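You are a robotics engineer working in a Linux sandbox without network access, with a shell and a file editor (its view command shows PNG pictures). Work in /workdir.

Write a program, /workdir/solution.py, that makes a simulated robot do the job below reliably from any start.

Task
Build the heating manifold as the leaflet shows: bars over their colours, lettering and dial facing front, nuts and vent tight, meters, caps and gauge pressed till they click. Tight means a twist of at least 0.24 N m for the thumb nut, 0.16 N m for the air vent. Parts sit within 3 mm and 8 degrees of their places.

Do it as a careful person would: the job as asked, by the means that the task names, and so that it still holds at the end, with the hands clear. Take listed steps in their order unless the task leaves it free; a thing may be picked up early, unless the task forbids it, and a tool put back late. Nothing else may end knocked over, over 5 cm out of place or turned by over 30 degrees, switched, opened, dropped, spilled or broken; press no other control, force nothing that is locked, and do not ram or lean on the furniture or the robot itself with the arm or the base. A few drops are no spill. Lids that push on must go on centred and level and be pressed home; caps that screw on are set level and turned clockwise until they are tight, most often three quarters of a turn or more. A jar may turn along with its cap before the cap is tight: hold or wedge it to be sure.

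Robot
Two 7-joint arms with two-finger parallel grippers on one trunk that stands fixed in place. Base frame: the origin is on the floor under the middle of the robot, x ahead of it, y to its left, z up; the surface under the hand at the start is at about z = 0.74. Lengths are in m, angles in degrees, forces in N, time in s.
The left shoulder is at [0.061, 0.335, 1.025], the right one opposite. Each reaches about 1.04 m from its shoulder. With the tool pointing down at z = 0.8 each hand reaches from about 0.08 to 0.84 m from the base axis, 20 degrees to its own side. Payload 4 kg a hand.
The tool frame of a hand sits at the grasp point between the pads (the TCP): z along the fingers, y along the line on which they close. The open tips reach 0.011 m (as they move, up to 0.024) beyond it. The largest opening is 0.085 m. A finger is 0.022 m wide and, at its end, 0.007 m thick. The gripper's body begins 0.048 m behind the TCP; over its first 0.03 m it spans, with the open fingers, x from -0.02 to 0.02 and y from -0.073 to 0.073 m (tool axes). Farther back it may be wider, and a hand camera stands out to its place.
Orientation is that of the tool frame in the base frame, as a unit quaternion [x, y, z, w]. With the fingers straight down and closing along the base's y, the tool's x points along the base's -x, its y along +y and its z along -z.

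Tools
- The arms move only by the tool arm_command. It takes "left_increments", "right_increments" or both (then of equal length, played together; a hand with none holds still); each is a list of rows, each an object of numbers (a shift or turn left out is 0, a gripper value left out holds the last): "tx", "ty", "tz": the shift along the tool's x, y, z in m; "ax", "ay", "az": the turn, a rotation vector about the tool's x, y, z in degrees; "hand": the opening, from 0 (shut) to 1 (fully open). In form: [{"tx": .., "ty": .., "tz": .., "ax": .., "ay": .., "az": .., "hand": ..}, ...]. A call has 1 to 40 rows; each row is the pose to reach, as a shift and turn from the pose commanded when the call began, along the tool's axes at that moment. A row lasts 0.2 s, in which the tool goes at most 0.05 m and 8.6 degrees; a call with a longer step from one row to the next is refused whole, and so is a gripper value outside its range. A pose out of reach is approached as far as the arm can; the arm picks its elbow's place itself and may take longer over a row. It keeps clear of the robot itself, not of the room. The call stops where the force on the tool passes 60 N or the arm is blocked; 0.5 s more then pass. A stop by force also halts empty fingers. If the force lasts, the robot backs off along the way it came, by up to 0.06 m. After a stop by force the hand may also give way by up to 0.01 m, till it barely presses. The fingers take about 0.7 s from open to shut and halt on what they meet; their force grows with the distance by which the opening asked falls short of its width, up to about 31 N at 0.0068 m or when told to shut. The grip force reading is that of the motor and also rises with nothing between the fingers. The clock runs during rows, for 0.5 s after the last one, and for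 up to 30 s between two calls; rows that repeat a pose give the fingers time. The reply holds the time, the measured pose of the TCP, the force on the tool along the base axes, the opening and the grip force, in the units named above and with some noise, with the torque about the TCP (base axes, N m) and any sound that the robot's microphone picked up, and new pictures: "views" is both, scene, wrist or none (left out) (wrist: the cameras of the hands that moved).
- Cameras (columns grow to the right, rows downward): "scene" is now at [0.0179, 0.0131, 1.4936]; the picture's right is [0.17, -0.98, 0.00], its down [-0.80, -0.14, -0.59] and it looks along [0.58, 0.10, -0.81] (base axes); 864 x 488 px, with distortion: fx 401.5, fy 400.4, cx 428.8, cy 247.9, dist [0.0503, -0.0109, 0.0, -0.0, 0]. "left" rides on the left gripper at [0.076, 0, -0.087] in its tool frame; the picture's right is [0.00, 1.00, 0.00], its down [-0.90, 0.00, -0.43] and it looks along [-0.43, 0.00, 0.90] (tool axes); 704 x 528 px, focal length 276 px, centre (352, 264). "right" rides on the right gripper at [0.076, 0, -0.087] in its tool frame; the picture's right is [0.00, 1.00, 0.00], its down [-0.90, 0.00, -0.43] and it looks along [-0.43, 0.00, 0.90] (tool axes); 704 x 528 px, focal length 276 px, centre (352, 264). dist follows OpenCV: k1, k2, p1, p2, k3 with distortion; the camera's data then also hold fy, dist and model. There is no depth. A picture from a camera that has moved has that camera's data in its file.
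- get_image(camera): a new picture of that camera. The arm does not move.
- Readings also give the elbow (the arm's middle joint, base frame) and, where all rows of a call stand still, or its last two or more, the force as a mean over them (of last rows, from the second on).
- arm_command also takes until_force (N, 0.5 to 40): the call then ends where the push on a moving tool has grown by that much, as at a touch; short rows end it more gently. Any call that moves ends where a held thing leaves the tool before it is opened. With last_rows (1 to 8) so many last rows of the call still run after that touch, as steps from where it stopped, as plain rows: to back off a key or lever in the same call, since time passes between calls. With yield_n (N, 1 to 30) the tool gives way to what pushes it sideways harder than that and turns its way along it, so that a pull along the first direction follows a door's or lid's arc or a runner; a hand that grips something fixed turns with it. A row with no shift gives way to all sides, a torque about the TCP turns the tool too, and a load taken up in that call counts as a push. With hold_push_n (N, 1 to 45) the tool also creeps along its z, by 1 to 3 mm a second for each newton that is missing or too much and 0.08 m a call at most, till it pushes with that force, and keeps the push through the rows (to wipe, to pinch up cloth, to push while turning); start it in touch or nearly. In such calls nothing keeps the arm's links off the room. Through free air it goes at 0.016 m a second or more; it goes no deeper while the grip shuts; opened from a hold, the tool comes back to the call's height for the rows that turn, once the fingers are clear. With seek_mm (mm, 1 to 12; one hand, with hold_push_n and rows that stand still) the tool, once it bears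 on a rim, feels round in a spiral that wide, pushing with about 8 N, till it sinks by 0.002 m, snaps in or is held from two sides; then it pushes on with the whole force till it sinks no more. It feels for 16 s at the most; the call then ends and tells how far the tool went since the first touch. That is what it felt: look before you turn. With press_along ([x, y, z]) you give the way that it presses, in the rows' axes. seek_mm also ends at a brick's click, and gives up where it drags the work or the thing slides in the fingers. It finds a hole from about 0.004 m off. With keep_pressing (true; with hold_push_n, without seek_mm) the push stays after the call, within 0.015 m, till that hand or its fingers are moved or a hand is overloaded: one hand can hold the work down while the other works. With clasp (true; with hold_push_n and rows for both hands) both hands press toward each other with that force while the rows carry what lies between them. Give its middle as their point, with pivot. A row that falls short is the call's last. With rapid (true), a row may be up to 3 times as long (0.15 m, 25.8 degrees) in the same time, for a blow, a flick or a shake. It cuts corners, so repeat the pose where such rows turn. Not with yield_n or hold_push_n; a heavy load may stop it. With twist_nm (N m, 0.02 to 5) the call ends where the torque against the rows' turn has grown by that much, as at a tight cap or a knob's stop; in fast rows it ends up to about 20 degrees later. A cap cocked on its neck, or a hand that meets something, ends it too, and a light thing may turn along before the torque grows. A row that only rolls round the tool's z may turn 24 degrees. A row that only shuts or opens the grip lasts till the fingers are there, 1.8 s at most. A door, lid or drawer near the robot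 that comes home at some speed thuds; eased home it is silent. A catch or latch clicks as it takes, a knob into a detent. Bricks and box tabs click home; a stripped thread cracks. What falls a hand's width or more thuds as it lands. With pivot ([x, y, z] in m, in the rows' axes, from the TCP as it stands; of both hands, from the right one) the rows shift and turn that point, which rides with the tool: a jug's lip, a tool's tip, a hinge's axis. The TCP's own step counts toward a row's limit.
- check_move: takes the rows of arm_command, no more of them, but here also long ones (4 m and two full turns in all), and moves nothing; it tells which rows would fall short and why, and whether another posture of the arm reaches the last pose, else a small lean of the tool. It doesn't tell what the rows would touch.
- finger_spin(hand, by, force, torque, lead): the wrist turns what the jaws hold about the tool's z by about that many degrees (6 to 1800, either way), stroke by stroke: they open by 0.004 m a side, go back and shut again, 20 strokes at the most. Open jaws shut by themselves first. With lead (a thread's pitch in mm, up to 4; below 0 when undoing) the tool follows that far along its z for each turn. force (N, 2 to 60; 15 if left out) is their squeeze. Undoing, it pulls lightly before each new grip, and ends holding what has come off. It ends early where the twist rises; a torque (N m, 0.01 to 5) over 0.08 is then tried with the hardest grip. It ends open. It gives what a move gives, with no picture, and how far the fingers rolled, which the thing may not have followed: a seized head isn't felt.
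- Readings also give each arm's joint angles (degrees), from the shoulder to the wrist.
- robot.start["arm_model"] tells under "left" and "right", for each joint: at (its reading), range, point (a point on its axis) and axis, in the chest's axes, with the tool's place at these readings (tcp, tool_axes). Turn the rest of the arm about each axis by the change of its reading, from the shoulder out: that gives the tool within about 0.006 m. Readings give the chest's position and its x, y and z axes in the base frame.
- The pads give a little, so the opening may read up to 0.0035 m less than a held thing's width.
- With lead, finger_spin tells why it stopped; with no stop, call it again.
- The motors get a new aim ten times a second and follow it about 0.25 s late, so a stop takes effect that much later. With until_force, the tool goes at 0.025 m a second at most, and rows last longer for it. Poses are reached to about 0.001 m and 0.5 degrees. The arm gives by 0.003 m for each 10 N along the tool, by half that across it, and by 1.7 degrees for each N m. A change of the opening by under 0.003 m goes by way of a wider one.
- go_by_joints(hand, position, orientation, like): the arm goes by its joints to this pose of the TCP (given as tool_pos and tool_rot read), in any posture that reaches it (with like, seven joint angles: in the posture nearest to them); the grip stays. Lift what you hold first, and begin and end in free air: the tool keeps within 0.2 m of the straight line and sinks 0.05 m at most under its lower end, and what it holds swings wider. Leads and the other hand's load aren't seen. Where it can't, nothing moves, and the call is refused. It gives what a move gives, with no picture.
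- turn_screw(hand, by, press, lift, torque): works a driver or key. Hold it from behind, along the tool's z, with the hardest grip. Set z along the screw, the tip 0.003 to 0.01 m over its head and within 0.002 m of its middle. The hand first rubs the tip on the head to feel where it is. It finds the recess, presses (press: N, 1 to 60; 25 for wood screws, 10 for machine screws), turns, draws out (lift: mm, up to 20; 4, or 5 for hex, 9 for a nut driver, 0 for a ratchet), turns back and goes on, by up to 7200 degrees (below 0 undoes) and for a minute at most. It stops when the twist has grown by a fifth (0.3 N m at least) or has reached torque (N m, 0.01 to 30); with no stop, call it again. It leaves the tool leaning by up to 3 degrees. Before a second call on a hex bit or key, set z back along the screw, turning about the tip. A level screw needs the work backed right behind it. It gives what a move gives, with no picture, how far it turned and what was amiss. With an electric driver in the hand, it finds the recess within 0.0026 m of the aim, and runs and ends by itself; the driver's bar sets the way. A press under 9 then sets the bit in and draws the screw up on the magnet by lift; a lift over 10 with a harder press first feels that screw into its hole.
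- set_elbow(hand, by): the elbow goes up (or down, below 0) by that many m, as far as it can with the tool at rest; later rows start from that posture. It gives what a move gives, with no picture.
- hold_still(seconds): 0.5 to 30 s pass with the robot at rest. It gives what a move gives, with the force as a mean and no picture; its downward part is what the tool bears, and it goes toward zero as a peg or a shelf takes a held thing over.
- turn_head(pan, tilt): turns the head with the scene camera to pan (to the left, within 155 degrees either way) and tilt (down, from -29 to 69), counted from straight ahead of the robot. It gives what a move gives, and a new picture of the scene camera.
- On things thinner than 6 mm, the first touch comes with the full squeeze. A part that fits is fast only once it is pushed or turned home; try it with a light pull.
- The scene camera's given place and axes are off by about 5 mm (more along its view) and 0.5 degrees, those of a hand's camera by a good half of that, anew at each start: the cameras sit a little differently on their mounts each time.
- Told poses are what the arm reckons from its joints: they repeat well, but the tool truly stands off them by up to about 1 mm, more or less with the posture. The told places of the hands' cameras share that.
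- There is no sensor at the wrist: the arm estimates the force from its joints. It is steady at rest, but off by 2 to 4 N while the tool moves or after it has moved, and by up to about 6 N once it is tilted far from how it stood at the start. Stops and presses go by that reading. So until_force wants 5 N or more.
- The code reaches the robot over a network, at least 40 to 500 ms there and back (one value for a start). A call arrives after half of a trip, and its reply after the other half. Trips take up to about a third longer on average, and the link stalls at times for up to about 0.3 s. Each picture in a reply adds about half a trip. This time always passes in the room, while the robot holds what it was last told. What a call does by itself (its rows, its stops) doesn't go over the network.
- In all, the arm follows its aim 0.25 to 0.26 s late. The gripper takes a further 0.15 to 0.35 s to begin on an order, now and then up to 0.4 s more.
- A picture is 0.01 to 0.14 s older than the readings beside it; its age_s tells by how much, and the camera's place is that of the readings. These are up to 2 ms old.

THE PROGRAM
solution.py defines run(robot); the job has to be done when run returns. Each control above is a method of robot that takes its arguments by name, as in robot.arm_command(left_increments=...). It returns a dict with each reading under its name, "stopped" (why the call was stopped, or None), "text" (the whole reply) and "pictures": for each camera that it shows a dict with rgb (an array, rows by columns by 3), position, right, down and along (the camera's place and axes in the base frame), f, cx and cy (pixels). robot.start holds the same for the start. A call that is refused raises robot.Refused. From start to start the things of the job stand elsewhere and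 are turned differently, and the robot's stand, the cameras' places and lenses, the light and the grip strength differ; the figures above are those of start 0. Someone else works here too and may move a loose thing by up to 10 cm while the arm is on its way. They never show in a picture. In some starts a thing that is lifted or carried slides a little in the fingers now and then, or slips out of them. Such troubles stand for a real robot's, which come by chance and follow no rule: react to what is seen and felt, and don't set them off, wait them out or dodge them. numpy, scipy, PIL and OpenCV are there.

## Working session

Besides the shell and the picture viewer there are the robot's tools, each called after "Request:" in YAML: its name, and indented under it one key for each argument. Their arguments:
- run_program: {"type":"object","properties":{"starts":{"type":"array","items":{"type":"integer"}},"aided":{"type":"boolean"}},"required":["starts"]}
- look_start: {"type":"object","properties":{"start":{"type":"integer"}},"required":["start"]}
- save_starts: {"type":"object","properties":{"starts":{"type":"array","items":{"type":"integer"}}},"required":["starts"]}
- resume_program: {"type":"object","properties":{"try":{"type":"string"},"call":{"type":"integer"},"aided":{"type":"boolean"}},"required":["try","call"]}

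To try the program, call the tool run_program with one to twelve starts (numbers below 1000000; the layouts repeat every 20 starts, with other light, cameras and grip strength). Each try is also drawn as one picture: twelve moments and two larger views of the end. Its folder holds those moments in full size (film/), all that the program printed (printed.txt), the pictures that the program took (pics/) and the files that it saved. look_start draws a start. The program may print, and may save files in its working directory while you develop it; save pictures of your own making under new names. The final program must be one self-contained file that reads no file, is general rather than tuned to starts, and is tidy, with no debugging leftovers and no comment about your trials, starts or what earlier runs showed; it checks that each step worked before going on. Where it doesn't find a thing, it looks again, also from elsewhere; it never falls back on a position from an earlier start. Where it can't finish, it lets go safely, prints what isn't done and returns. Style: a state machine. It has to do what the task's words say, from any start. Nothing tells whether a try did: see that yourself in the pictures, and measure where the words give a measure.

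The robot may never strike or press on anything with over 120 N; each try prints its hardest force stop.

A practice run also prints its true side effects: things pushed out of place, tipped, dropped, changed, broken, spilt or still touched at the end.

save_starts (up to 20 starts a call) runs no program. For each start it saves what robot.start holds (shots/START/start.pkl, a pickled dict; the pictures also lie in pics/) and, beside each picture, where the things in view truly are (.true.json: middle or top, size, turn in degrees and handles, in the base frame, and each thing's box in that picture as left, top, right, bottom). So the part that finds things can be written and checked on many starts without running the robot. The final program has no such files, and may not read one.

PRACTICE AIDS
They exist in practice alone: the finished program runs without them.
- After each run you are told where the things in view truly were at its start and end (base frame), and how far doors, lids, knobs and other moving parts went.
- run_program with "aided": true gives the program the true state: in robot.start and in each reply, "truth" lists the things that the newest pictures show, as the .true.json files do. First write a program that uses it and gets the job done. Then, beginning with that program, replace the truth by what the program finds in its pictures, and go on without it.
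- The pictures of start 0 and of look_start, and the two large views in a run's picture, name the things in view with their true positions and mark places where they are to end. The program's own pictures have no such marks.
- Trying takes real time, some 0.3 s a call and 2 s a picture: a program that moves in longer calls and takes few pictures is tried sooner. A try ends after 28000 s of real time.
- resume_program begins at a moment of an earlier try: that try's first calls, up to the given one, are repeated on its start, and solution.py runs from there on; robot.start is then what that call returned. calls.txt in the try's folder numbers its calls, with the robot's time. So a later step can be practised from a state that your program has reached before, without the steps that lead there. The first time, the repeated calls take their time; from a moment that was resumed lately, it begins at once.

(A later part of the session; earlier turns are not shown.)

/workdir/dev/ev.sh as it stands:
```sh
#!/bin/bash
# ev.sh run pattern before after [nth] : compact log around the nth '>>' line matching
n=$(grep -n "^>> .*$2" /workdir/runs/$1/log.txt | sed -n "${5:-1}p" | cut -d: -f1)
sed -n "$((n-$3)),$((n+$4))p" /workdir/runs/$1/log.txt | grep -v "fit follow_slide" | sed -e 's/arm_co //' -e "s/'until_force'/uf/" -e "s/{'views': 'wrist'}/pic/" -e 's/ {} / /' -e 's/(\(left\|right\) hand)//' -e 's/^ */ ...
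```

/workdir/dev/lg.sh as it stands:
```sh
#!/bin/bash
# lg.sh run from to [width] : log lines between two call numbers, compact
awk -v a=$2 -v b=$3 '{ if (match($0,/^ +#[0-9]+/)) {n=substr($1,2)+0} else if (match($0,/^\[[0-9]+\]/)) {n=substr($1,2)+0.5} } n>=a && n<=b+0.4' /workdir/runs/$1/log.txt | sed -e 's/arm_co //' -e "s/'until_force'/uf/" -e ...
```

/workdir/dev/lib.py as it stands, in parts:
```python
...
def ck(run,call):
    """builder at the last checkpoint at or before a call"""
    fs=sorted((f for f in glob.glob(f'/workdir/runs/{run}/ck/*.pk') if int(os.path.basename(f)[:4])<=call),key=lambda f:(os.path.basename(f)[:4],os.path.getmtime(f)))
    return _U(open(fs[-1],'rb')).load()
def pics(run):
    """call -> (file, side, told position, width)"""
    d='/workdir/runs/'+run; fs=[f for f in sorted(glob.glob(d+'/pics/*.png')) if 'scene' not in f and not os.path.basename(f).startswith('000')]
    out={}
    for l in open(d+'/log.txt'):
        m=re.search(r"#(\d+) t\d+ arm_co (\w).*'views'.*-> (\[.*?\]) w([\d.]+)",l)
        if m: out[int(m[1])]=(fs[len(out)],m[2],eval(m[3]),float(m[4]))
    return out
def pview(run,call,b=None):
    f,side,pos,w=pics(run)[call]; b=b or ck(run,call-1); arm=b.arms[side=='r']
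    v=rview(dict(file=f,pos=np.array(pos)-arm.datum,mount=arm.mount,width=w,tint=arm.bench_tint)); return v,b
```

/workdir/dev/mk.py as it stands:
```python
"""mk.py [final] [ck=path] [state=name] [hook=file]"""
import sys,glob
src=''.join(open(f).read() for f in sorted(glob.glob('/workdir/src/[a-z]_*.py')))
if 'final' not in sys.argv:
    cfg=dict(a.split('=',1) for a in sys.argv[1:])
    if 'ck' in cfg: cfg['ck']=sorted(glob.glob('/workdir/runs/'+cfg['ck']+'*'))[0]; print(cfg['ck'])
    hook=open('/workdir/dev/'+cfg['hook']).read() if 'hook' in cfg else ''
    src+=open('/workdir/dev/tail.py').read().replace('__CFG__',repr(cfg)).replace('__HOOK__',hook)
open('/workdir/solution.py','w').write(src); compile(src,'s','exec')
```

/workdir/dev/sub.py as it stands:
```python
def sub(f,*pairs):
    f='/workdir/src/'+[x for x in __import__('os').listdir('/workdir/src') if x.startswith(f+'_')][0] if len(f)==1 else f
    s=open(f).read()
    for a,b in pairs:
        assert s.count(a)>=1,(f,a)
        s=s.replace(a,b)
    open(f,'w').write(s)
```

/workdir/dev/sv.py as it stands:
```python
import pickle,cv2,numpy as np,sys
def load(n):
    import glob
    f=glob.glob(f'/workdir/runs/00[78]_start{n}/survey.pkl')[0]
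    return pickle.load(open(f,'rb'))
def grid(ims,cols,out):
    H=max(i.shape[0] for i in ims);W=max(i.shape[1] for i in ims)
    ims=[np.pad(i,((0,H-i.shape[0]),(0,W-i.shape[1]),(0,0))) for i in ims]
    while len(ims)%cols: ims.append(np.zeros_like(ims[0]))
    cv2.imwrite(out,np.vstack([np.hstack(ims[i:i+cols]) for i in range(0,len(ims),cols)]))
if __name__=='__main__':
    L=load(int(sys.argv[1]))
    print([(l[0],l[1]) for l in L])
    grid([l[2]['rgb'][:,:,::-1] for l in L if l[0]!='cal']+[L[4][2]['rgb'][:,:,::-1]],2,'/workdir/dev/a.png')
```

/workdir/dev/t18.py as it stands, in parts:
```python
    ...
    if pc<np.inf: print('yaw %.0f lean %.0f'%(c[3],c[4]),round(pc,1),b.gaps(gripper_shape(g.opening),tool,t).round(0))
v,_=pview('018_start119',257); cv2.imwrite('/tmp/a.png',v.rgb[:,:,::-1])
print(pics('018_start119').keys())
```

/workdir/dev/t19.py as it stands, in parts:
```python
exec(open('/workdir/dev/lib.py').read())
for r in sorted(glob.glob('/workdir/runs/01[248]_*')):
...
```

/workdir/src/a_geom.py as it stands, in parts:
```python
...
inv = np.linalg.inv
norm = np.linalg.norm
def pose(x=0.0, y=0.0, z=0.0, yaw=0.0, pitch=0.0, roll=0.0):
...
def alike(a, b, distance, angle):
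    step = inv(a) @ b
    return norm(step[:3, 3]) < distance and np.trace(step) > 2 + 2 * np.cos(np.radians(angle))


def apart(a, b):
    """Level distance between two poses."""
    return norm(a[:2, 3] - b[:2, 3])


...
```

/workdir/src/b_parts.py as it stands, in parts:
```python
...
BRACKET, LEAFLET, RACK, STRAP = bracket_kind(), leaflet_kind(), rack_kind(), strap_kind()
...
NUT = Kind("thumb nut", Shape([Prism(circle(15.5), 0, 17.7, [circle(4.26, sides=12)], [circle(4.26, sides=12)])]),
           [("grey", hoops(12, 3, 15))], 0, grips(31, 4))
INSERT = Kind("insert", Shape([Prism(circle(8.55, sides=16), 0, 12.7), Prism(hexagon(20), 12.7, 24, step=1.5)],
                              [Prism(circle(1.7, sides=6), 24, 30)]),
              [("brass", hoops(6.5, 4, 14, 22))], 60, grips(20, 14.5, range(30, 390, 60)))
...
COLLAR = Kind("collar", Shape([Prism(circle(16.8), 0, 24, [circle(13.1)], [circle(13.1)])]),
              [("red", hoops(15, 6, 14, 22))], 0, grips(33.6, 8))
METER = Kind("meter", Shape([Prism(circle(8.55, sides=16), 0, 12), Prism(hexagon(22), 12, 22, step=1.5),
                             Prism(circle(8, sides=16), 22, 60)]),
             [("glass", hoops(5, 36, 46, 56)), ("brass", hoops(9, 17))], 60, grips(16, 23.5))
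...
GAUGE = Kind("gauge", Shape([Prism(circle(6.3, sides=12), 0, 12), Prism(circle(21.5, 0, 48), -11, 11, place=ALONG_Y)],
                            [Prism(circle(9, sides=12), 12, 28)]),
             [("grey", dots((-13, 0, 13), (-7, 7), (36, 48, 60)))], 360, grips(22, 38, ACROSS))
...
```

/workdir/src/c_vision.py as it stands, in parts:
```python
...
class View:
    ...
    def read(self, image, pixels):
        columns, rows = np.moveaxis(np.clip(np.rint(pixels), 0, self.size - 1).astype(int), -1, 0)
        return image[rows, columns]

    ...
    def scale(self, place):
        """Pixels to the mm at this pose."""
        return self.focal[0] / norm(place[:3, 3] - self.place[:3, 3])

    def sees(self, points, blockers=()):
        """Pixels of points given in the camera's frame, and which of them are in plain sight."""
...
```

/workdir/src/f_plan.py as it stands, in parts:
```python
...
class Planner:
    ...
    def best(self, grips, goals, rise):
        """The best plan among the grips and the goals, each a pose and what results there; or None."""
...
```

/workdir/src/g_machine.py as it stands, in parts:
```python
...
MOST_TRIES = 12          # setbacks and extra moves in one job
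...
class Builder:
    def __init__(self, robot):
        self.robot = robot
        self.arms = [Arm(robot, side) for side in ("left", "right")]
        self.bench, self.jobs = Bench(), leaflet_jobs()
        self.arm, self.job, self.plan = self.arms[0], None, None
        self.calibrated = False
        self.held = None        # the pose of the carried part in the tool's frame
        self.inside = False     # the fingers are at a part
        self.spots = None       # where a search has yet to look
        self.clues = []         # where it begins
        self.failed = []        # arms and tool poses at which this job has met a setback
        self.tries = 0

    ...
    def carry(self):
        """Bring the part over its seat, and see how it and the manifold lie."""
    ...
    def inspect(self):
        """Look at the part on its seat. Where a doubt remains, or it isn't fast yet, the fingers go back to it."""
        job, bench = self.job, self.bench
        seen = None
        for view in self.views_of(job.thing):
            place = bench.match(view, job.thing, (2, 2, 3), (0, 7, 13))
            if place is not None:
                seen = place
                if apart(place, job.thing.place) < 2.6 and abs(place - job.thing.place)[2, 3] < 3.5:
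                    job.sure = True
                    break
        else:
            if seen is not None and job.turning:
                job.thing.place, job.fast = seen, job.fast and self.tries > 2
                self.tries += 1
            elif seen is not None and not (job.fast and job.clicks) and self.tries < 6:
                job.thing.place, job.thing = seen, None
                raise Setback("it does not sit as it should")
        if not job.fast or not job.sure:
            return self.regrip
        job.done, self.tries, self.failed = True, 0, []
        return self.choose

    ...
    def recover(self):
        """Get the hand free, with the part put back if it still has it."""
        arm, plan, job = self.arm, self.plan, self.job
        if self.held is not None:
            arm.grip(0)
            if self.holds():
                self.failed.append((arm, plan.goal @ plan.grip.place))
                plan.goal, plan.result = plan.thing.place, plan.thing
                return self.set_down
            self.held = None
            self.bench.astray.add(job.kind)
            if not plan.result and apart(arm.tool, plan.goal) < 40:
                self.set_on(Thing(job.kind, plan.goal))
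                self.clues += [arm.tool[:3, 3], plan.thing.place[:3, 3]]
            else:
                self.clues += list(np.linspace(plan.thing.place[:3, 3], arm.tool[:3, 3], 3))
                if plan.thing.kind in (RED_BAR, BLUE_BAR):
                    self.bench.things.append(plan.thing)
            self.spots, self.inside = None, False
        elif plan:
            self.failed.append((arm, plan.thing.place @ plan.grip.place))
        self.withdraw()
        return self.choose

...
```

Request:
run_program:
  starts: [8,15]
  aided: true

```text
start 8: the program ran to its end; ended at 4984 s after 2189 calls; force stops 0; side effects: none; picture: runs/021_start8/film.png
truly, at the start (base frame, m): manifold bracket middle [0.48, 0.028, 0.789], turned 39.0 degrees; red manifold bar middle [0.786, 0.275, 0.78], turned -94.0 degrees; blue manifold bar middle [0.714, 0.28, 0.78], turned -94.0 degrees; clamp strap middle [0.454, 0.411, 0.748], turned -168.0 degrees; clamp strap middle [0.554, 0.302, 0.748], turned 100.0 degrees; red lock collar middle [0.507, -0.263, 0.752], turned 152.0 degrees; valve insert middle [0.459, -0.368, 0.755], turned 61.0 degrees; red lock collar middle [0.884, -0.411, 0.752], turned 86.0 degrees; valve insert middle [0.765, 0.019, 0.755], turned 161.0 degrees; red lock collar middle [0.439, -0.304, 0.752], turned 103.0 degrees; valve insert middle [0.682, -0.344, 0.755], turned -31.0 degrees; thumb nut middle [0.566, 0.399, 0.749], turned -96.0 degrees; thumb nut middle [0.618, 0.423, 0.749], turned -107.0 degrees; flow meter middle [0.782, -0.225, 0.775], turned -90.0 degrees; blue valve cap middle [0.637, -0.236, 0.759], turned 19.0 degrees; flow meter middle [0.782, -0.285, 0.775], turned -90.0 degrees
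truly, at the end (base frame, m): manifold bracket middle [0.48, 0.028, 0.789], turned 39.0 degrees; red manifold bar middle [0.509, -0.006, 0.794], turned 39.0 degrees; blue manifold bar middle [0.453, 0.063, 0.794], turned 39.0 degrees; clamp strap middle [0.577, 0.108, 0.82], turned 39.0 degrees; clamp strap middle [0.423, 0.122, 0.784], turned 22.0 degrees; red lock collar middle [0.449, -0.055, 0.824], turned -26.0 degrees; valve insert middle [0.527, -0.234, 0.75], turned 103.0 degrees; red lock collar middle [0.526, 0.007, 0.824], turned 142.0 degrees; red lock collar middle [0.487, -0.023, 0.824], turned -141.0 degrees; thumb nut middle [0.45, 0.029, 0.764], turned 160.0 degrees; thumb nut middle [0.589, 0.207, 0.756], turned -16.0 degrees; flow meter middle [0.449, -0.055, 0.844], turned 100.0 degrees; blue valve cap middle [0.392, 0.014, 0.836], turned 53.0 degrees; flow meter middle [0.487, -0.024, 0.844], turned 99.0 degrees; blue valve cap middle [0.431, 0.046, 0.831], turned -3.0 degrees; flow meter middle [0.561, -0.037, 0.755], turned 14.0 degrees
strap 1: HOOK drop at [423.0, 30.0, 864.0]
strap 1: the strap is not where it was
strap 1: the fingers are 8 mm apart, and not on the part
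HOOK skip strap 1 not found
strap 2: HOOK drop at [542.0, 194.0, 877.0]
strap 2: the strap is not where it was
strap 2: the fingers are 8 mm apart, and not on the part
thumb nut 1: HOOK drop at [406.0, 3.0, 883.0]
thumb nut 1: the thumb nut is not where it was
thumb nut 1: the fingers are 8 mm apart, and not on the part
HOOK skip thumb nut 1 not found
thumb nut 2: HOOK drop at [577.0, 107.0, 897.0]
thumb nut 2: the thumb nut is not where it was
thumb nut 2: the fingers are 8 mm apart, and not on the part
HOOK skip thumb nut 2 not found
insert 1: HOOK drop at [556.0, 17.0, 877.0]
insert 1: the right arm fell short of its goal
insert 2: HOOK drop at [444.0, -124.0, 863.0]
insert 3: no insert can be taken hold of
insert 3: no insert can be taken hold of
insert 3: no insert can be taken hold of
HOOK skip insert 3 tries
cap 1: HOOK drop at [552.0, -147.0, 838.0]
cap 2: HOOK drop at [507.0, -96.0, 864.0]
cap 3: HOOK drop at [505.0, -144.0, 850.0]
air vent: HOOK drop at [657.0, -249.0, 848.0]
meter 1: HOOK drop at [662.0, -166.0, 846.0]
meter 2: HOOK drop at [632.0, -155.0, 857.0]
meter 3: HOOK drop at [578.0, -68.0, 881.0]
meter 3: the meter is not where it was
meter 3: the fingers are 0 mm apart, and not on the part
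meter 3: the meter on its side is out of this hand's reach
meter 3: the meter on its side is not where it was
meter 3: the meter on its side is not where it was
HOOK skip meter 3 not found
collar 1: HOOK drop at [488.0, -189.0, 857.0]
collar 2: HOOK drop at [481.0, -72.0, 916.0]
collar 2: the collar is not where it was
collar 2: the fingers are 26 mm apart, and not on the part
collar 3: HOOK drop at [801.0, -411.0, 862.0]
gauge: HOOK drop at [639.0, -111.0, 882.0]
HOOK skip gauge not found
The manifold is built.

start 15: the program ran to its end; ended at 2102 s after 881 calls; force stops 0; side effects: mf collar is still touched; picture: runs/021_start15/film.png
truly, at the start (base frame, m): manifold bracket middle [0.557, 0.049, 0.789], turned -89.0 degrees; red manifold bar middle [0.758, 0.444, 0.78], turned -79.0 degrees; blue manifold bar middle [0.688, 0.43, 0.78], turned -79.0 degrees; clamp strap middle [0.4, 0.054, 0.748], turned 36.0 degrees; clamp strap middle [0.526, 0.539, 0.748], turned -119.0 degrees; red lock collar middle [0.352, -0.222, 0.752], turned -62.0 degrees; valve insert middle [0.822, -0.373, 0.755], turned 29.0 degrees; red lock collar middle [0.441, -0.342, 0.752], turned 154.0 degrees; valve insert middle [0.519, -0.138, 0.755], turned 157.0 degrees; red lock collar middle [0.825, -0.27, 0.752], turned 179.0 degrees; valve insert middle [0.679, -0.074, 0.755], turned -132.0 degrees; thumb nut middle [0.521, 0.368, 0.749], turned -68.0 degrees; thumb nut middle [0.573, 0.445, 0.749], turned -57.0 degrees; flow meter middle [0.732, -0.175, 0.775], turned -90.0 degrees; blue valve cap middle [0.519, -0.194, 0.759], turned -73.0 degrees; flow meter middle [0.732, -0.235, 0.775], turned -90.0 degrees
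truly, at the end (base frame, m): manifold bracket middle [0.557, 0.049, 0.789], turned -89.0 degrees; red manifold bar middle [0.512, 0.049, 0.794], turned -89.0 degrees; blue manifold bar middle [0.602, 0.051, 0.794], turned -89.0 degrees; clamp strap middle [0.525, 0.158, 0.816], turned 95.0 degrees; clamp strap middle [0.56, -0.076, 0.816], turned -89.0 degrees; red lock collar middle [0.511, 0.076, 0.824], turned 101.0 degrees; valve insert middle [0.61, 0.003, 0.827], turned 85.0 degrees; red lock collar middle [0.054, 0.136, 0.757], turned -166.0 degrees; valve insert middle [0.547, 0.052, 0.762], turned -102.0 degrees; red lock collar middle [0.557, 0.025, 0.769], turned 79.0 degrees; valve insert middle [0.6, 0.129, 0.828], turned -57.0 degrees; thumb nut middle [0.613, 0.456, 0.753], turned -179.0 degrees; thumb nut middle [0.545, -0.006, 0.761], turned -26.0 degrees; flow meter middle [0.51, 0.127, 0.844], turned -148.0 degrees; blue valve cap middle [0.74, 0.059, 0.757], turned 74.0 degrees; flow meter middle [0.695, -0.119, 0.75], turned 101.0 degrees
humb nut 2: HOOK drop at [552.0, 19.0, 879.0]
thumb nut 2: the thumb nut is not where it was
thumb nut 2: the fingers are 8 mm apart, and not on the part
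HOOK skip thumb nut 2 not found
insert 1: HOOK drop at [605.0, 110.0, 881.0]
insert 1: the insert is not where it was
insert 1: the fingers are 0 mm apart, and not on the part
insert 2: HOOK drop at [594.0, 61.0, 879.0]
insert 2: the insert is not where it was
insert 2: the fingers are 0 mm apart, and not on the part
HOOK skip insert 2 not found
insert 3: HOOK drop at [599.0, 28.0, 888.0]
insert 3: the insert is not where it was
insert 3: the fingers met something
HOOK skip insert 3 not found
cap 1: HOOK drop at [600.0, 130.0, 906.0]
cap 1: the cap is not where it was
cap 1: the fingers are 22 mm apart, and not on the part
cap 1: the fingers met something
cap 1: the fingers met something
cap 1: the fingers met something
cap 1: the fingers met something
cap 1: the fingers met something
cap 1: the fingers met something
HOOK skip cap 1 tries
cap 2: the fingers met something
cap 2: the fingers met something
cap 2: the fingers met something
cap 2: the fingers met something
cap 2: the fingers met something
cap 2: the fingers met something
cap 2: the fingers met something
cap 2: the fingers met something
cap 2: the fingers met something
HOOK skip cap 2 tries
cap 3: the fingers met something
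cap 3: the fingers met something
cap 3: the fingers met something
cap 3: the fingers met something
cap 3: the fingers met something
cap 3: the fingers met something
cap 3: the fingers met something
cap 3: the fingers met something
cap 3: the fingers met something
HOOK skip cap 3 tries
air vent: HOOK drop at [629.0, -154.0, 875.0]
air vent: the air vent is not where it was
meter 1: HOOK drop at [697.0, -127.0, 878.0]
meter 2: HOOK drop at [680.0, -162.0, 867.0]
HOOK skip meter 2 not found
meter 3: HOOK drop at [564.0, -47.0, 904.0]
meter 3: the meter is not where it was
meter 3: the fingers are 0 mm apart, and not on the part
HOOK skip meter 3 not found
collar 1: HOOK drop at [445.0, -16.0, 872.0]
HOOK skip collar 1 not found
collar 2: HOOK drop at [508.0, 57.0, 919.0]
collar 2: the collar is not where it was
collar 2: the fingers are 26 mm apart, and not on the part
collar 3: HOOK drop at [523.0, 8.0, 920.0]
collar 3: the collar is not where it was
collar 3: the fingers are 26 mm apart, and not on the part
HOOK skip collar 3 not found
gauge: HOOK drop at [658.0, -249.0, 855.0]
HOOK skip gauge not found
The manifold is built.
```

```bash
cd /workdir
for r in 021_start8 021_start15; do echo == $r; awk '/^>> .*HOOK drop/ {print last_t; print prevcall; print; n=0} /^ +T / {last_t=$0} /^ +#/ {prevcall=$1}' runs/$r/log.txt | tr -s ' ' | paste - - - | sed -e 's/>> //' -e 's/HOOK drop at//' -e 's/\.0//g' | cut -c1-130; done
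```

```text
== 021_start8
 T clamp strap [426, 112, 786, 27, 36]	#85	strap 1:  [423, 30, 864]
 T clamp strap [595, 271, 748, 42, 180]	#127	strap 2:  [542, 194, 877]
 T thumb nut [413, 28, 829, -141, 0]	#170	thumb nut 1:  [406, 3, 883]
 T thumb nut [589, 207, 756, -16, 90]	#210	thumb nut 2:  [577, 107, 897]
 T valve insert [641, -41, 750, -148, 86]	#247	insert 1:  [556, 17, 877]
 T valve insert [527, -233, 750, 104, 86]	#312	insert 2:  [444, -124, 863]
 T blue valve cap [565, -167, 759, 29, 0]	#349	cap 1:  [552, -147, 838]
 T clamp strap [421, 119, 784, 22, 33]	#1789	cap 2:  [507, -96, 864]
 T clamp strap [421, 119, 784, 22, 33]	#1816	cap 3:  [505, -144, 850]
 T clamp strap [421, 119, 784, 22, 33]	#1865	air vent:  [657, -249, 848]
 T flow meter [748, -175, 750, -85, 95]	#1953	meter 1:  [662, -166, 846]
 T flow meter [646, -128, 750, 33, 95]	#2007	meter 2:  [632, -155, 857]
 T flow meter [488, -24, 844, 100, 0]	#2048	meter 3:  [578, -68, 881]
 T red lock collar [442, -247, 752, -20, 0]	#2088	collar 1:  [488, -189, 857]
 T red lock collar [478, -112, 752, 165, 0]	#2114	collar 2:  [481, -72, 916]
 T red lock collar [866, -411, 752, 103, 180]	#2151	collar 3:  [801, -411, 862]
 T red lock collar [526, 7, 824, 142, 180]	#2177	gauge:  [639, -111, 882]
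== 021_start15
 T clamp strap [527, 158, 816, 93, 4]	#59	strap 1:  [542, 166, 876]
 T clamp strap [538, 274, 748, -104, 0]	#104	strap 2:  [541, 268, 862]
 T thumb nut [613, 456, 753, -179, 41]	#130	thumb nut 1:  [553, 175, 896]
 T thumb nut [545, -5, 761, -26, 0]	#180	thumb nut 2:  [552, 19, 879]
 T valve insert [774, 238, 750, -105, 86]	#217	insert 1:  [605, 110, 881]
 T valve insert [546, 52, 762, -104, 86]	#286	insert 2:  [594, 61, 879]
 T valve insert [612, 4, 827, 86, 0]	#324	insert 3:  [599, 28, 888]
 T blue valve cap [740, 59, 757, 74, 90]	#363	cap 1:  [600, 130, 906]
 T valve insert [610, 4, 827, 85, 0]	#582	air vent:  [629, -154, 875]
 T flow meter [675, -70, 750, -16, 95]	#665	meter 1:  [697, -127, 878]
 T flow meter [692, -177, 787, -77, 0]	#708	meter 2:  [680, -162, 867]
 T flow meter [692, -177, 787, -77, 0]	#727	meter 3:  [564, -47, 904]
 T red lock collar [424, 47, 752, 85, 180]	#763	collar 1:  [445, -16, 872]
 T red lock collar [441, -343, 774, 154, 0]	#791	collar 2:  [508, 57, 919]
 T flow meter [695, -119, 750, 101, 95]	#831	collar 3:  [523, 8, 920]
 T flow meter [695, -119, 750, 101, 95]	#869	gauge:  [658, -249, 855]
```

View /workdir/runs/021_start15/film.png

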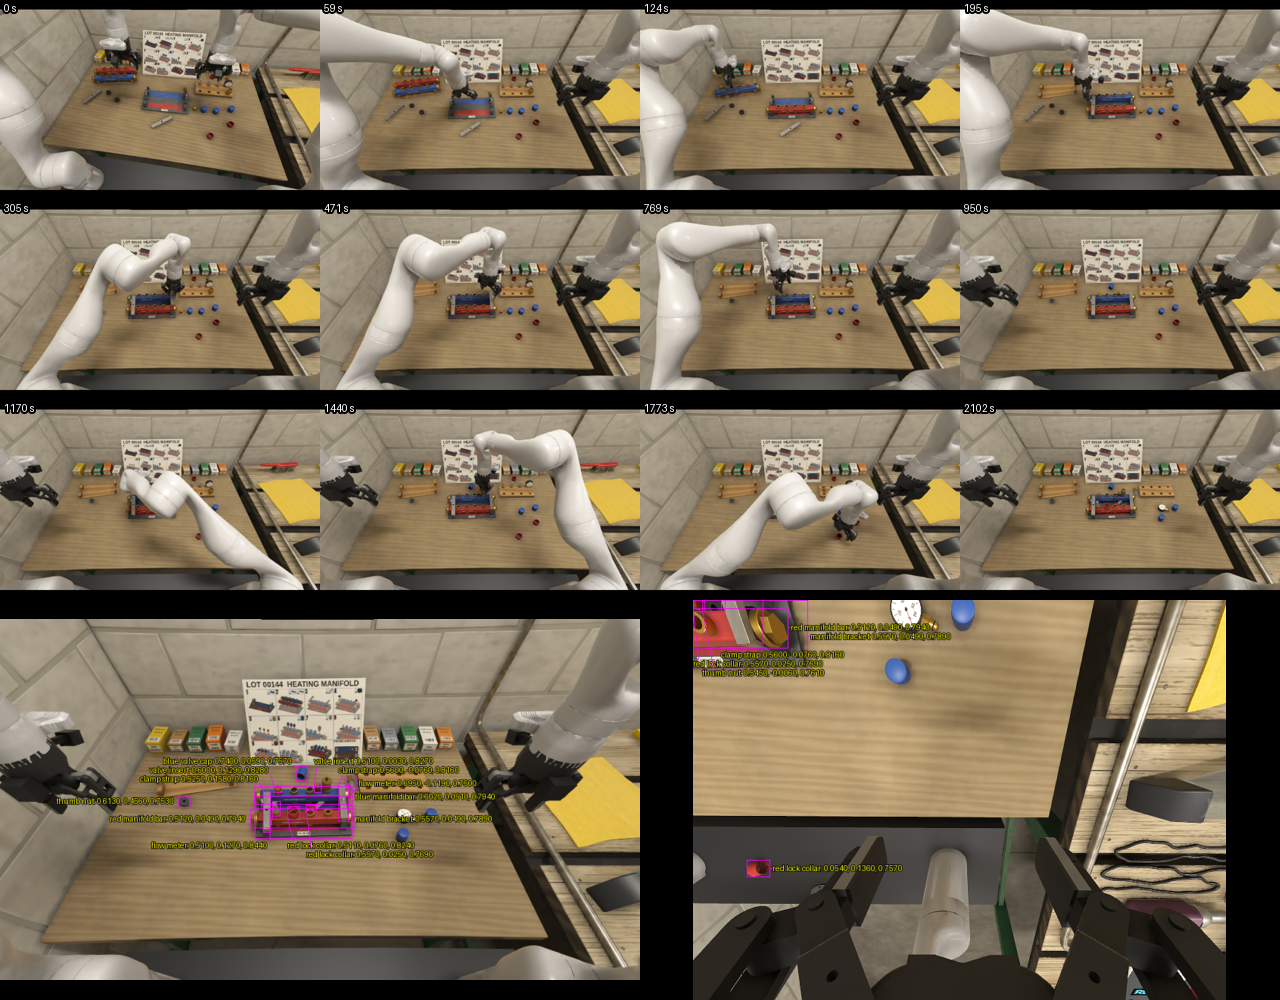

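```bash
cd /workdir; dev/lg.sh 021_start8 349 420 130 | grep -v "fit \|^#.*n[0-9] .*g0 *$" | sed -e 's/ F\[[^]]*\]//' -e 's/ T[-0-9.]* j3,7 [-0-9,]*//' -e 's/datum.*//' -e 's/cpu.*//' | head -70; grep -c . runs/021_start8/log.txt; awk '/^\[[0-9]+\] /{n=substr($1,2)+0; if(n>349&&n<1789) c[$2" "$3" "$4]++} END{for(k in c) print c[k],k}' runs/021_start8/log.txt
```

```text
#349 t992 r n1 -> [503.7,-98.9,864.1] w0.0 g11   
>> cap 1: HOOK drop at [552,-147,838]
[349] recover cap 1
#350 t994 r n1 -> [503.7,-98.9,864.1] w0.0 g11   
#351 t995 r n2 -> [504,-98.5,879.1] w0.0 g11   
#352 t997 r n1 pic -> [504,-98.6,879.1] w85.3 g0   
[352] choose cap 1
[352] search cap 1
#353 t1000 r n6 pic -> [638.3,-235.1,900.7] w85.3 g0   
lacking ['cap'] missing [] leaflet [841,-3.4] 
cap [534.2,-332.3,740,-0,0]
cap [614.9,-299.5,740,0,0]
insert on its side [531.1,-232.7,740,-172.1,0]
[353] choose cap 1
[353] search cap 1
#354 t1004 r n4 pic -> [571.7,-167.8,900.2] w85.3 g0   
lacking [] missing [] leaflet [841,-3.4] 
cap [534.2,-332.3,740,-0,0]
cap [615.3,-299.4,740,0,0]
cap [567.2,-166.8,740,-0,0]
insert on its side [531.7,-232.7,740,-173.6,0]
[354] choose cap 1
plan cap 1 right cap [567.2,-166.8,740,-0,0] hand yaw 195 lean 0  
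[354] approach cap 1
#355 t1007 r n3 pic -> [567.5,-166,824.4] w85.3 g0   
plan cap 1 right cap [567,-166.6,740,0,0] hand yaw 195 lean -0  
[355] grasp cap 1
#356 t1010 r n1 -> [567.3,-166.3,824.6] w47.3 g0   
#357 t1011 r n2 -> [567.2,-166.5,805.3] w47.3 g0   
#358 t1013 r n6 {uf: 12} -> [567.3,-166.9,779.3] w47.3 g0   
#359 t1016 r n1 -> [567.3,-167.4,779.2] w33.2 g21   
T blue valve cap [566,-167,782,29,0]
#360 t1017 r n4 -> [567.6,-166.5,801.9] w33.2 g21   
[360] carry cap 1
T blue valve cap [391,15,884,53,1]
#361 t1020 r n8 pic -> [391.7,15.8,903.8] w33.2 g21   
[361] seat cap 1
T blue valve cap [392,13,865,53,1]
#362 t1022 r n3 -> [392.2,14.1,885.2] w33.2 g21   
T thumb nut [422,19,827,-141,64]
T blue valve cap [391,14,836,53,0]
#363 t1026 r n16 {uf: 8} -> [391.9,14.7,855.8] w33.2 g21 @ 16 : TOUCH  
T blue manifold bar [451,64,794,39,0]
T clamp strap [576,108,820,38,180]
T clamp strap [421,121,784,21,33]
T thumb nut [449,29,764,160,42]
#364 t1044 r n5 {'hold_push_n': 12,'seek_mm': 4,'press_along': [-0,0,1],'views': 'wrist'} -> [391.5,16.6,855.9] w33.2 F[-1.5,-13.7
[364] press cap 1
T blue valve cap [391,16,836,53,1]
#365 t1046 r n7 {uf: 26} -> [393.3,17.8,852.5] w33.2 g20   
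[365] release cap 1
#366 t1049 r n1 -> [393.2,17.5,852.7] w47.7 g0   
#367 t1050 r n4 -> [391,22.7,868.5] w47.7 g0   
#368 t1052 r n4 -> [391.1,22.4,883.4] w47.7 g0   
#369 t1054 r n1 pic -> [391.2,22.5,883.4] w85.3 g0   
[369] inspect cap 1
match cap [0.5,0.6,3.9,0]
#370 t1059 r n14 -> [351.3,-403.2,1071.2] w85.3 g0   
#371 t1064 l n18 pic -> [390.9,13.6,901.9] w84.8 g0   
match cap [0.3,1.7,3.6,-0]
#372 t1069 l n21 pic -> [392.6,15.2,902.5] w84.8 g0   
match cap [-0.6,0.9,3.4,0]
[372] regrip cap 1
#373 t1073 l n12 -> [350.6,396.9,1072.4] w84.8 g0   
#374 t1074 set_el l n0 {'by': 0.3} -> [350.8,396.5,1072.1] w84.8 g0   
#375 t1079 r n13 pic -> [393.7,13.6,896.5] w85.3 g0   
match cap [-1.4,1.5,0,-0]
#376 t1081 r n1 -> [393.6,13.7,896.4] w47.3 g0   
#377 t1082 r n2 -> [389.5,14,876.5] w47.3 g0   
#378 t1084 r n6 {uf: 12} -> [391.3,14.5,851.5] w47.3 g0   
4204
1 approach cap 2
129 inspect cap 1
129 release cap 1
2 search cap 1
1 seat cap 1
128 press cap 1
128 regrip cap 1
4 choose cap 1
1 carry cap 1
1 grasp cap 1
1 carry cap 2
1 grasp cap 2
1 approach cap 1
```

```bash
cd /workdir; cat > /tmp/e.py <<'E'
exec(open('/workdir/dev/sub.py').read())
sub('g',('''        if not job.fast or not job.sure:
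            return self.regrip
''','''        if not job.fast or not job.sure:
            return self.regrip if self.tries < MOST_TRIES else self.finish
'''),
('''            if not plan.result and apart(arm.tool, plan.goal) < 40:
''','''            if not plan.result and alike(arm.tool @ held, plan.goal, job.entry + 8, 30):
'''),
('''            self.held = None
            self.bench.astray.add(job.kind)
            if not''','''            held, self.held = self.held, None
            self.bench.astray.add(job.kind)
            if not'''))
E
python3 /tmp/e.py; python3 dev/mk.py
```

```text
(no output)
```

Request:
run_program:
  starts: [217]

```text
start 217: the program ran to its end; ended at 1148 s after 443 calls; force stops 0; side effects: none; picture: runs/022_start217/film.png
truly, at the start (base frame, m): manifold bracket middle [0.58, 0.068, 0.789], turned -90.0 degrees; red manifold bar middle [0.735, 0.406, 0.78], turned -86.0 degrees; blue manifold bar middle [0.663, 0.401, 0.78], turned -86.0 degrees; clamp strap middle [0.471, 0.292, 0.748], turned 0.0 degrees; clamp strap middle [0.375, 0.355, 0.748], turned -89.0 degrees; red lock collar middle [0.38, 0.023, 0.752], turned 29.0 degrees; valve insert middle [0.614, -0.416, 0.755], turned 164.0 degrees; red lock collar middle [0.763, -0.434, 0.752], turned 81.0 degrees; valve insert middle [0.631, -0.28, 0.755], turned 44.0 degrees; red lock collar middle [0.589, -0.138, 0.752], turned -112.0 degrees; valve insert middle [0.835, -0.23, 0.755], turned 120.0 degrees; thumb nut middle [0.559, 0.342, 0.749], turned 73.0 degrees; thumb nut middle [0.488, 0.451, 0.749], turned 103.0 degrees; flow meter middle [0.735, -0.178, 0.775], turned -91.0 degrees; blue valve cap middle [0.517, -0.202,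 0.759], turned -115.0 degrees; flow meter middle [0.734, -0.238, 0.775], turned -91.0 degrees
truly, at the end (base frame, m): manifold bracket middle [0.58, 0.068, 0.789], turned -90.0 degrees; red manifold bar middle [0.534, 0.068, 0.794], turned -90.0 degrees; blue manifold bar middle [0.625, 0.067, 0.794], turned -91.0 degrees; clamp strap middle [0.581, 0.193, 0.814], turned 90.0 degrees; clamp strap middle [0.579, -0.057, 0.814], turned -91.0 degrees; red lock collar middle [0.535, 0.147, 0.824], turned 14.0 degrees; red lock collar middle [0.535, 0.047, 0.824], turned 156.0 degrees; red lock collar middle [0.535, 0.097, 0.824], turned -128.0 degrees; thumb nut middle [0.581, 0.193, 0.831], turned 2.0 degrees; thumb nut middle [0.579, -0.057, 0.831], turned 0.0 degrees; flow meter middle [0.535, 0.146, 0.844], turned -30.0 degrees; blue valve cap middle [0.626, 0.145, 0.831], turned -131.0 degrees; flow meter middle [0.535, 0.096, 0.844], turned -30.0 degrees; blue valve cap middle [0.625, 0.095, 0.831], turned -45.0 degrees; flow meter middle [0.534, 0.046, 0.844], turned -91.0 degrees; blue valve cap middle [0.625, 0.045, 0.831], turned -37.0 degrees
The manifold is built.
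```

```bash
cd /workdir; dev/ev.sh 021_start8 "fell short" 9 1; echo; dev/ev.sh 021_start15 "cap 1: the fingers met" 12 1 2 170; echo; grep -n -A3 "air vent" runs/021_start8/log.txt | grep "plan\|T air" | head -8 | cut -c1-170;  grep "plan air vent\|T air" runs/021_start15/log.txt | head -12 | cut -c1-170
```

```text
#256 t734 r n2 [662.6,-62.9,787.4] w34.0 F[-1.2,-2.2,0.2] g0   
#257 t736 r n6 {uf: 12} [654.6,-54.5,768.5] w34.0 F[-0.8,-3.2,0.9] g0   
T valve insert [640,-40,750,-134,91]
#258 t737 r n1 [655.5,-54.5,770.9] w17.6 F[0.7,-2.6,1.4] g21   
T valve insert [640,-40,769,-134,91]
#259 t739 r n4 [654.9,-54.6,790.4] w17.6 F[-1.8,-1.4,-0.8] g20   
[259] set_down insert 1
T valve insert [349,258,764,-34,158]
#260 t744 r n24 pic [338.5,259.3,792.3] w17.6 F[1.3,-1.9,-2.8] g21   
>> insert 1: the right arm fell short of its goal
[260] recover insert 1

#387 t967 set_el r n0 {'by': 0.3} [679.8,81.9,823.8] w46.7 F[3.6,-1.5,-1.5] g0   
#388 t969 r n3 [679.4,81.6,839.2] w46.7 F[3.1,-1.3,-1.4] g0   
#389 t970 r n1 pic [679.5,81.7,839] w84.8 F[2.7,-1.7,-1.8] g0   
[389] choose cap 1
plan cap 1 right cap on its side [737.8,60,740,-16.3,0] hand yaw 164 lean -45 RELAY cap[360,-110,740,-30,0] 
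[389] approach cap 1
#390 t972 r n2 pic [688.6,74.3,820.7] w84.8 F[0.9,-0.6,-2] g0   
plan cap 1 right cap on its side [738,60.2,740,-16.7,0] hand yaw 163 lean -45 RELAY cap[360,-110,740,-30,0] 
[390] grasp cap 1
#391 t974 r n1 [688.4,74.2,820.5] w46.7 F[2.2,-0.6,-2.5] g0   
#392 t976 r n3 [700.8,74.2,801.5] w46.7 F[-3.8,-1.2,10.5] g0   
#393 t977 r n10 {uf: 12} [701.4,76,801.4] w46.7 F[2.5,-0.5,-0.1] g0 @ 4 : TOUCH  
>> cap 1: the fingers met something
[393] recover cap 1

3364:     plan air vent right air vent [720.3, -404.8, 745.0, -89.8, 0.0] hand yaw 180 lean 0  cpu 0.1
3371:     plan air vent right air vent [719.0, -405.5, 745.0, -89.8, 0.0] hand yaw 180 lean 0  cpu 0.2
3419:     plan air vent right air vent on its side [656.3, -225.0, 740.0, -80.9, 0.0] hand yaw 99 lean -45 RELAY air vent[350.0, -210.0, 740.0, 30.0, 0.0] cpu 0.2
3423:     plan air vent right air vent on its side [655.9, -223.6, 740.0, -80.0, 0.0] hand yaw 100 lean -45 RELAY air vent[350.0, -210.0, 740.0, 30.0, 0.0] cpu 2.0
3445:     plan air vent right air vent [350.0, -210.0, 740.0, 30.0, 0.0] hand yaw 210 lean 0  cpu 0.2
3448:     plan air vent right air vent [351.5, -210.3, 740.0, -0.0, 0.0] hand yaw 210 lean 0  cpu 2.6
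3489:     plan air vent left air vent [512.1, 111.5, 818.9, -26.2, 0.0] hand yaw 154 lean 0  cpu 0.7
3528-     plan meter 1 right meter [783.8, -224.6, 745.0, -59.8, 0.0] hand yaw 180 lean -10  cpu 0.3
     plan air vent right air vent [668.0, -354.9, 745.0, -90.0, 0.0] hand yaw 180 lean 0  cpu 0.1
     plan air vent right air vent [668.3, -355.1, 745.0, -90.0, 0.0] hand yaw 180 lean 0  cpu 0.2
     plan air vent right air vent [594.3, -190.7, 740.0, 0.0, 0.0] hand yaw 195 lean 0  cpu 0.4
     plan air vent right air vent [594.3, -190.7, 740.0, 0.0, 0.0] hand yaw 195 lean 0  cpu 1.1
     plan air vent left air vent on its side [585.4, -187.3, 740.0, -7.6, 0.0] hand yaw 172 lean -45 RELAY air vent[360.0, 110.0, 740.0, -60.0, 0.0] cpu 0.2
     plan air vent left air vent on its side [583.6, -188.0, 740.0, -4.7, 0.0] hand yaw 175 lean -45 RELAY air vent[360.0, 110.0, 740.0, -60.0, 0.0] cpu 1.4
     plan air vent left air vent [360.0, 110.0, 740.0, -60.0, 0.0] hand yaw 150 lean -0  cpu 0.3
     plan air vent left air vent [360.2, 110.0, 740.0, 0.0, 0.0] hand yaw 150 lean 0  cpu 1.7
     plan air vent right air vent [603.2, -25.2, 818.5, 29.8, 0.0] hand yaw 210 lean 0  cpu 0.7
```

```bash
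cd /workdir; uptime; ps aux --sort=-%cpu | head -5 | cut -c1-150; for r in 022_start217 021_start8 021_start15 018_start5 018_start6 018_start9 018_start11 018_start113 018_start116 018_start118 018_start119; do echo $r $(ls -l --time-style=+%H:%M:%S runs/$r/ck | awk 'NR>1{print $6}' | sort | sed -n '1p;$p') $(ls runs/$r/pics | grep -c png) $(stat -c %y runs/$r/film.png | cut -c12-19) $(tail -1 runs/$r/calls.txt | cut -c1-40); done; grep -o "cpu [0-9.]*" runs/022_start217/log.txt | awk '{s+=$2} END{print "cpu",s}'; df -h /workdir | tail -1
```

```text
 00:11:21 up 11:44,  0 users,  load average: 0.02, 0.04, 0.00
USER       PID %CPU %MEM    VSZ   RSS TTY      STAT START   TIME COMMAND
root         1  0.2  0.3  65976 13648 ?        S<Ll Dec23   2:05 /process_api --firecracker-init --addr 0.0.0.0:2024 --max-ws-buffer-size 32768 --bloc
root      6975  0.1  0.0      0     0 ?        I    Dec23   0:03 [kdamond.0]
root      6973  0.0  0.0      0     0 ?        I    Dec23   0:00 [kworker/1:1-virtio_vsock]
022_start217 00:00:03 23:59:56 91 00:00:00 443 1148.2 s arm_command
021_start8 21:19:30 22:58:04 486 00:00:00 2189 4983.9 s arm_command
021_start15 21:19:26 22:06:46 286 00:00:00 881 2102.0 s arm_command
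018_start5 19:44:44 20:10:10 82 00:00:00 442 1017.3 s arm_command
018_start6 19:44:02 20:11:35 91 00:00:00 454 1081.7 s arm_command
018_start9 19:44:03 20:04:01 80 00:00:00 286 775.6 s arm_command
018_start11 19:44:45 20:03:02 78 00:00:00 256 685.8 s arm_command
018_start113 19:44:03 20:12:13 86 00:00:00 436 1134.5 s arm_command
018_start116 19:44:03 20:12:19 87 00:00:00 455 1082.4 s arm_command
018_start118 19:44:43 20:16:33 128 00:00:00 506 1280.7 s arm_command
018_start119 19:44:43 19:59:56 65 00:00:00 274 649.4 s arm_command
cpu 26.1
/dev/vda        252G  3.9G   78G   5% /
```

```bash
cd /workdir
cat > dev/t20.py <<'E'
exec(open('/workdir/dev/lib.py').read())
CASES=[('021_start8',85,(426,112,786),STRAP),('021_start8',127,(595,271,748),STRAP),('021_start8',170,(413,28,829),NUT),('021_start8',210,(589,207,756),NUT),
('021_start8',247,(641,-41,750),INSERT),('021_start8',312,(527,-233,750),INSERT),('021_start8',2048,(561,-37,755),METER),('021_start8',2177,(639,-111,750),GAUGE),
('021_start15',130,(613,456,753),NUT),('021_start15',180,(545,-5,761),NUT),('021_start15',286,(546,52,762),INSERT),('021_start15',324,(612,4,827),INSERT),
('021_start15',708,(692,-177,787),METER),('021_start15',727,(550,-30,770),METER),('021_start15',831,(557,25,769),COLLAR),('021_start15',869,(650,-230,750),GAUGE)]
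if __name__=='__main__':
  ims=[]
  for run,call,at,kind in CASES:
    P=pics(run); B=ck(run,call); best=[]
    for k in [k for k in sorted(P) if call<k<call+26]:
        v,_=pview(run,k,B); px,sh=v.sees(carry(inv(v.place),[at]))
        if sh[0] and (px[0]>30).all() and (px[0]<v.size-30).all(): best.append((norm(v.place[:2,3]-at[:2])+0.3*v.place[2,3],k,v,px[0]))
    for _,k,v,px in sorted(best,key=lambda e:e[0])[:2]:
        r=int(60*v.scale(pose(*at))); im=cv2.getRectSubPix(v.rgb[:,:,::-1].copy(),(2*r,2*r),tuple(map(float,px))); im=cv2.resize(im,(190,190),interpolation=cv2.INTER_CUBIC)
        cv2.putText(im,f'{run[9:]}:{k} {kind.name}',(2,12),0,0.42,(0,255,255),1); ims.append(im)
  while len(ims)%8: ims.append(ims[0]*0)
  cv2.imwrite('/tmp/a.png',np.vstack([np.hstack(ims[i:i+8]) for i in range(0,len(ims),8)]))
E
python3 dev/t20.py
```

```text
(no output)
```

View /tmp/a.png

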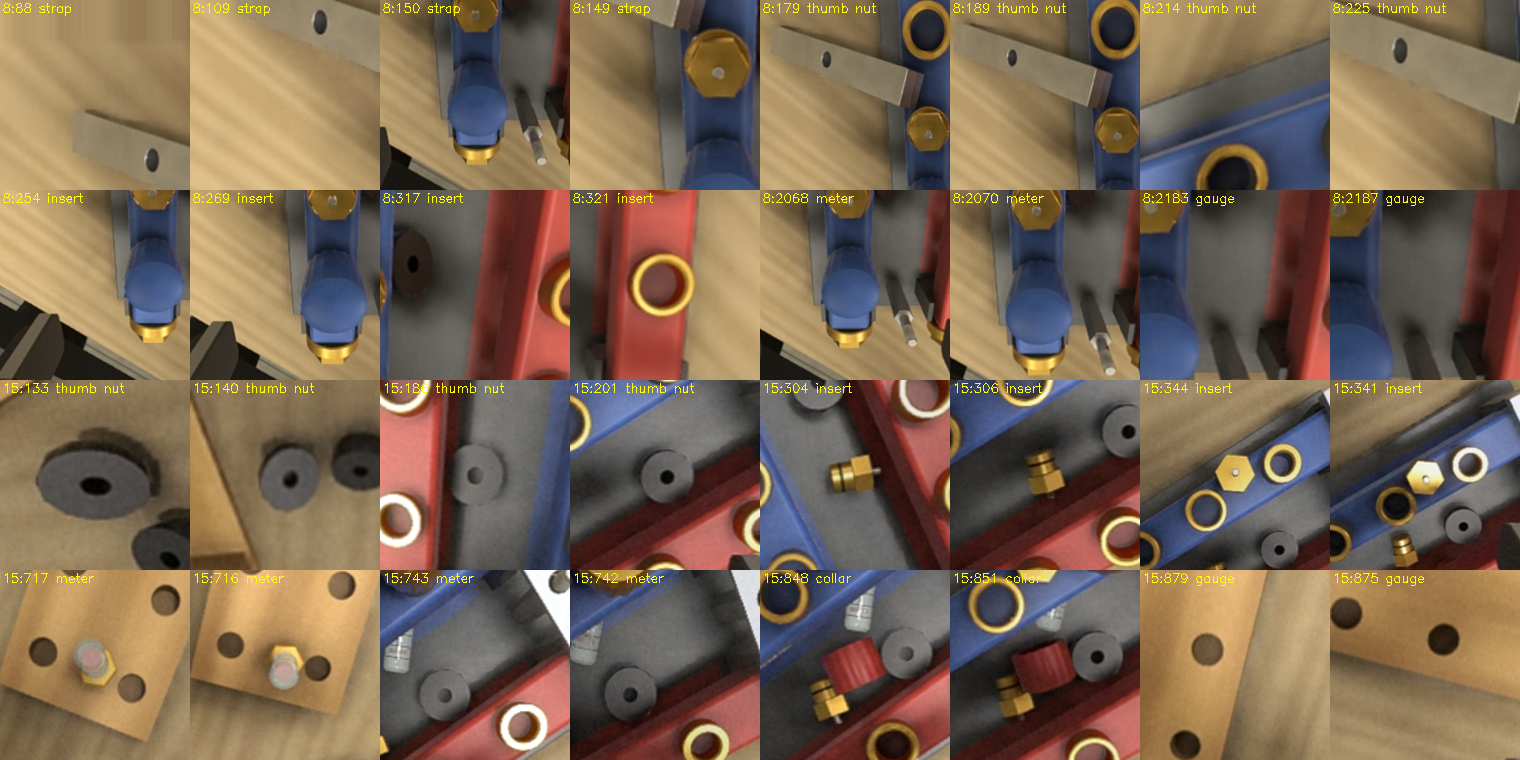

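```bash
cd /workdir; sed -i "s/fs=\[f for f in sorted(glob.glob(d+'\/pics\/\*.png'))/fs=[f for f in sorted(glob.glob(d+'\/pics\/*.png'),key=lambda f:int(os.path.basename(f).split('_')[0]))/" dev/lib.py; sed -i 's/for run,call,at,kind in CASES:/for run,call,at,kind in CASES[:8]:/' dev/t20.py; python3 dev/t20.py
```

```text
(no output)
```

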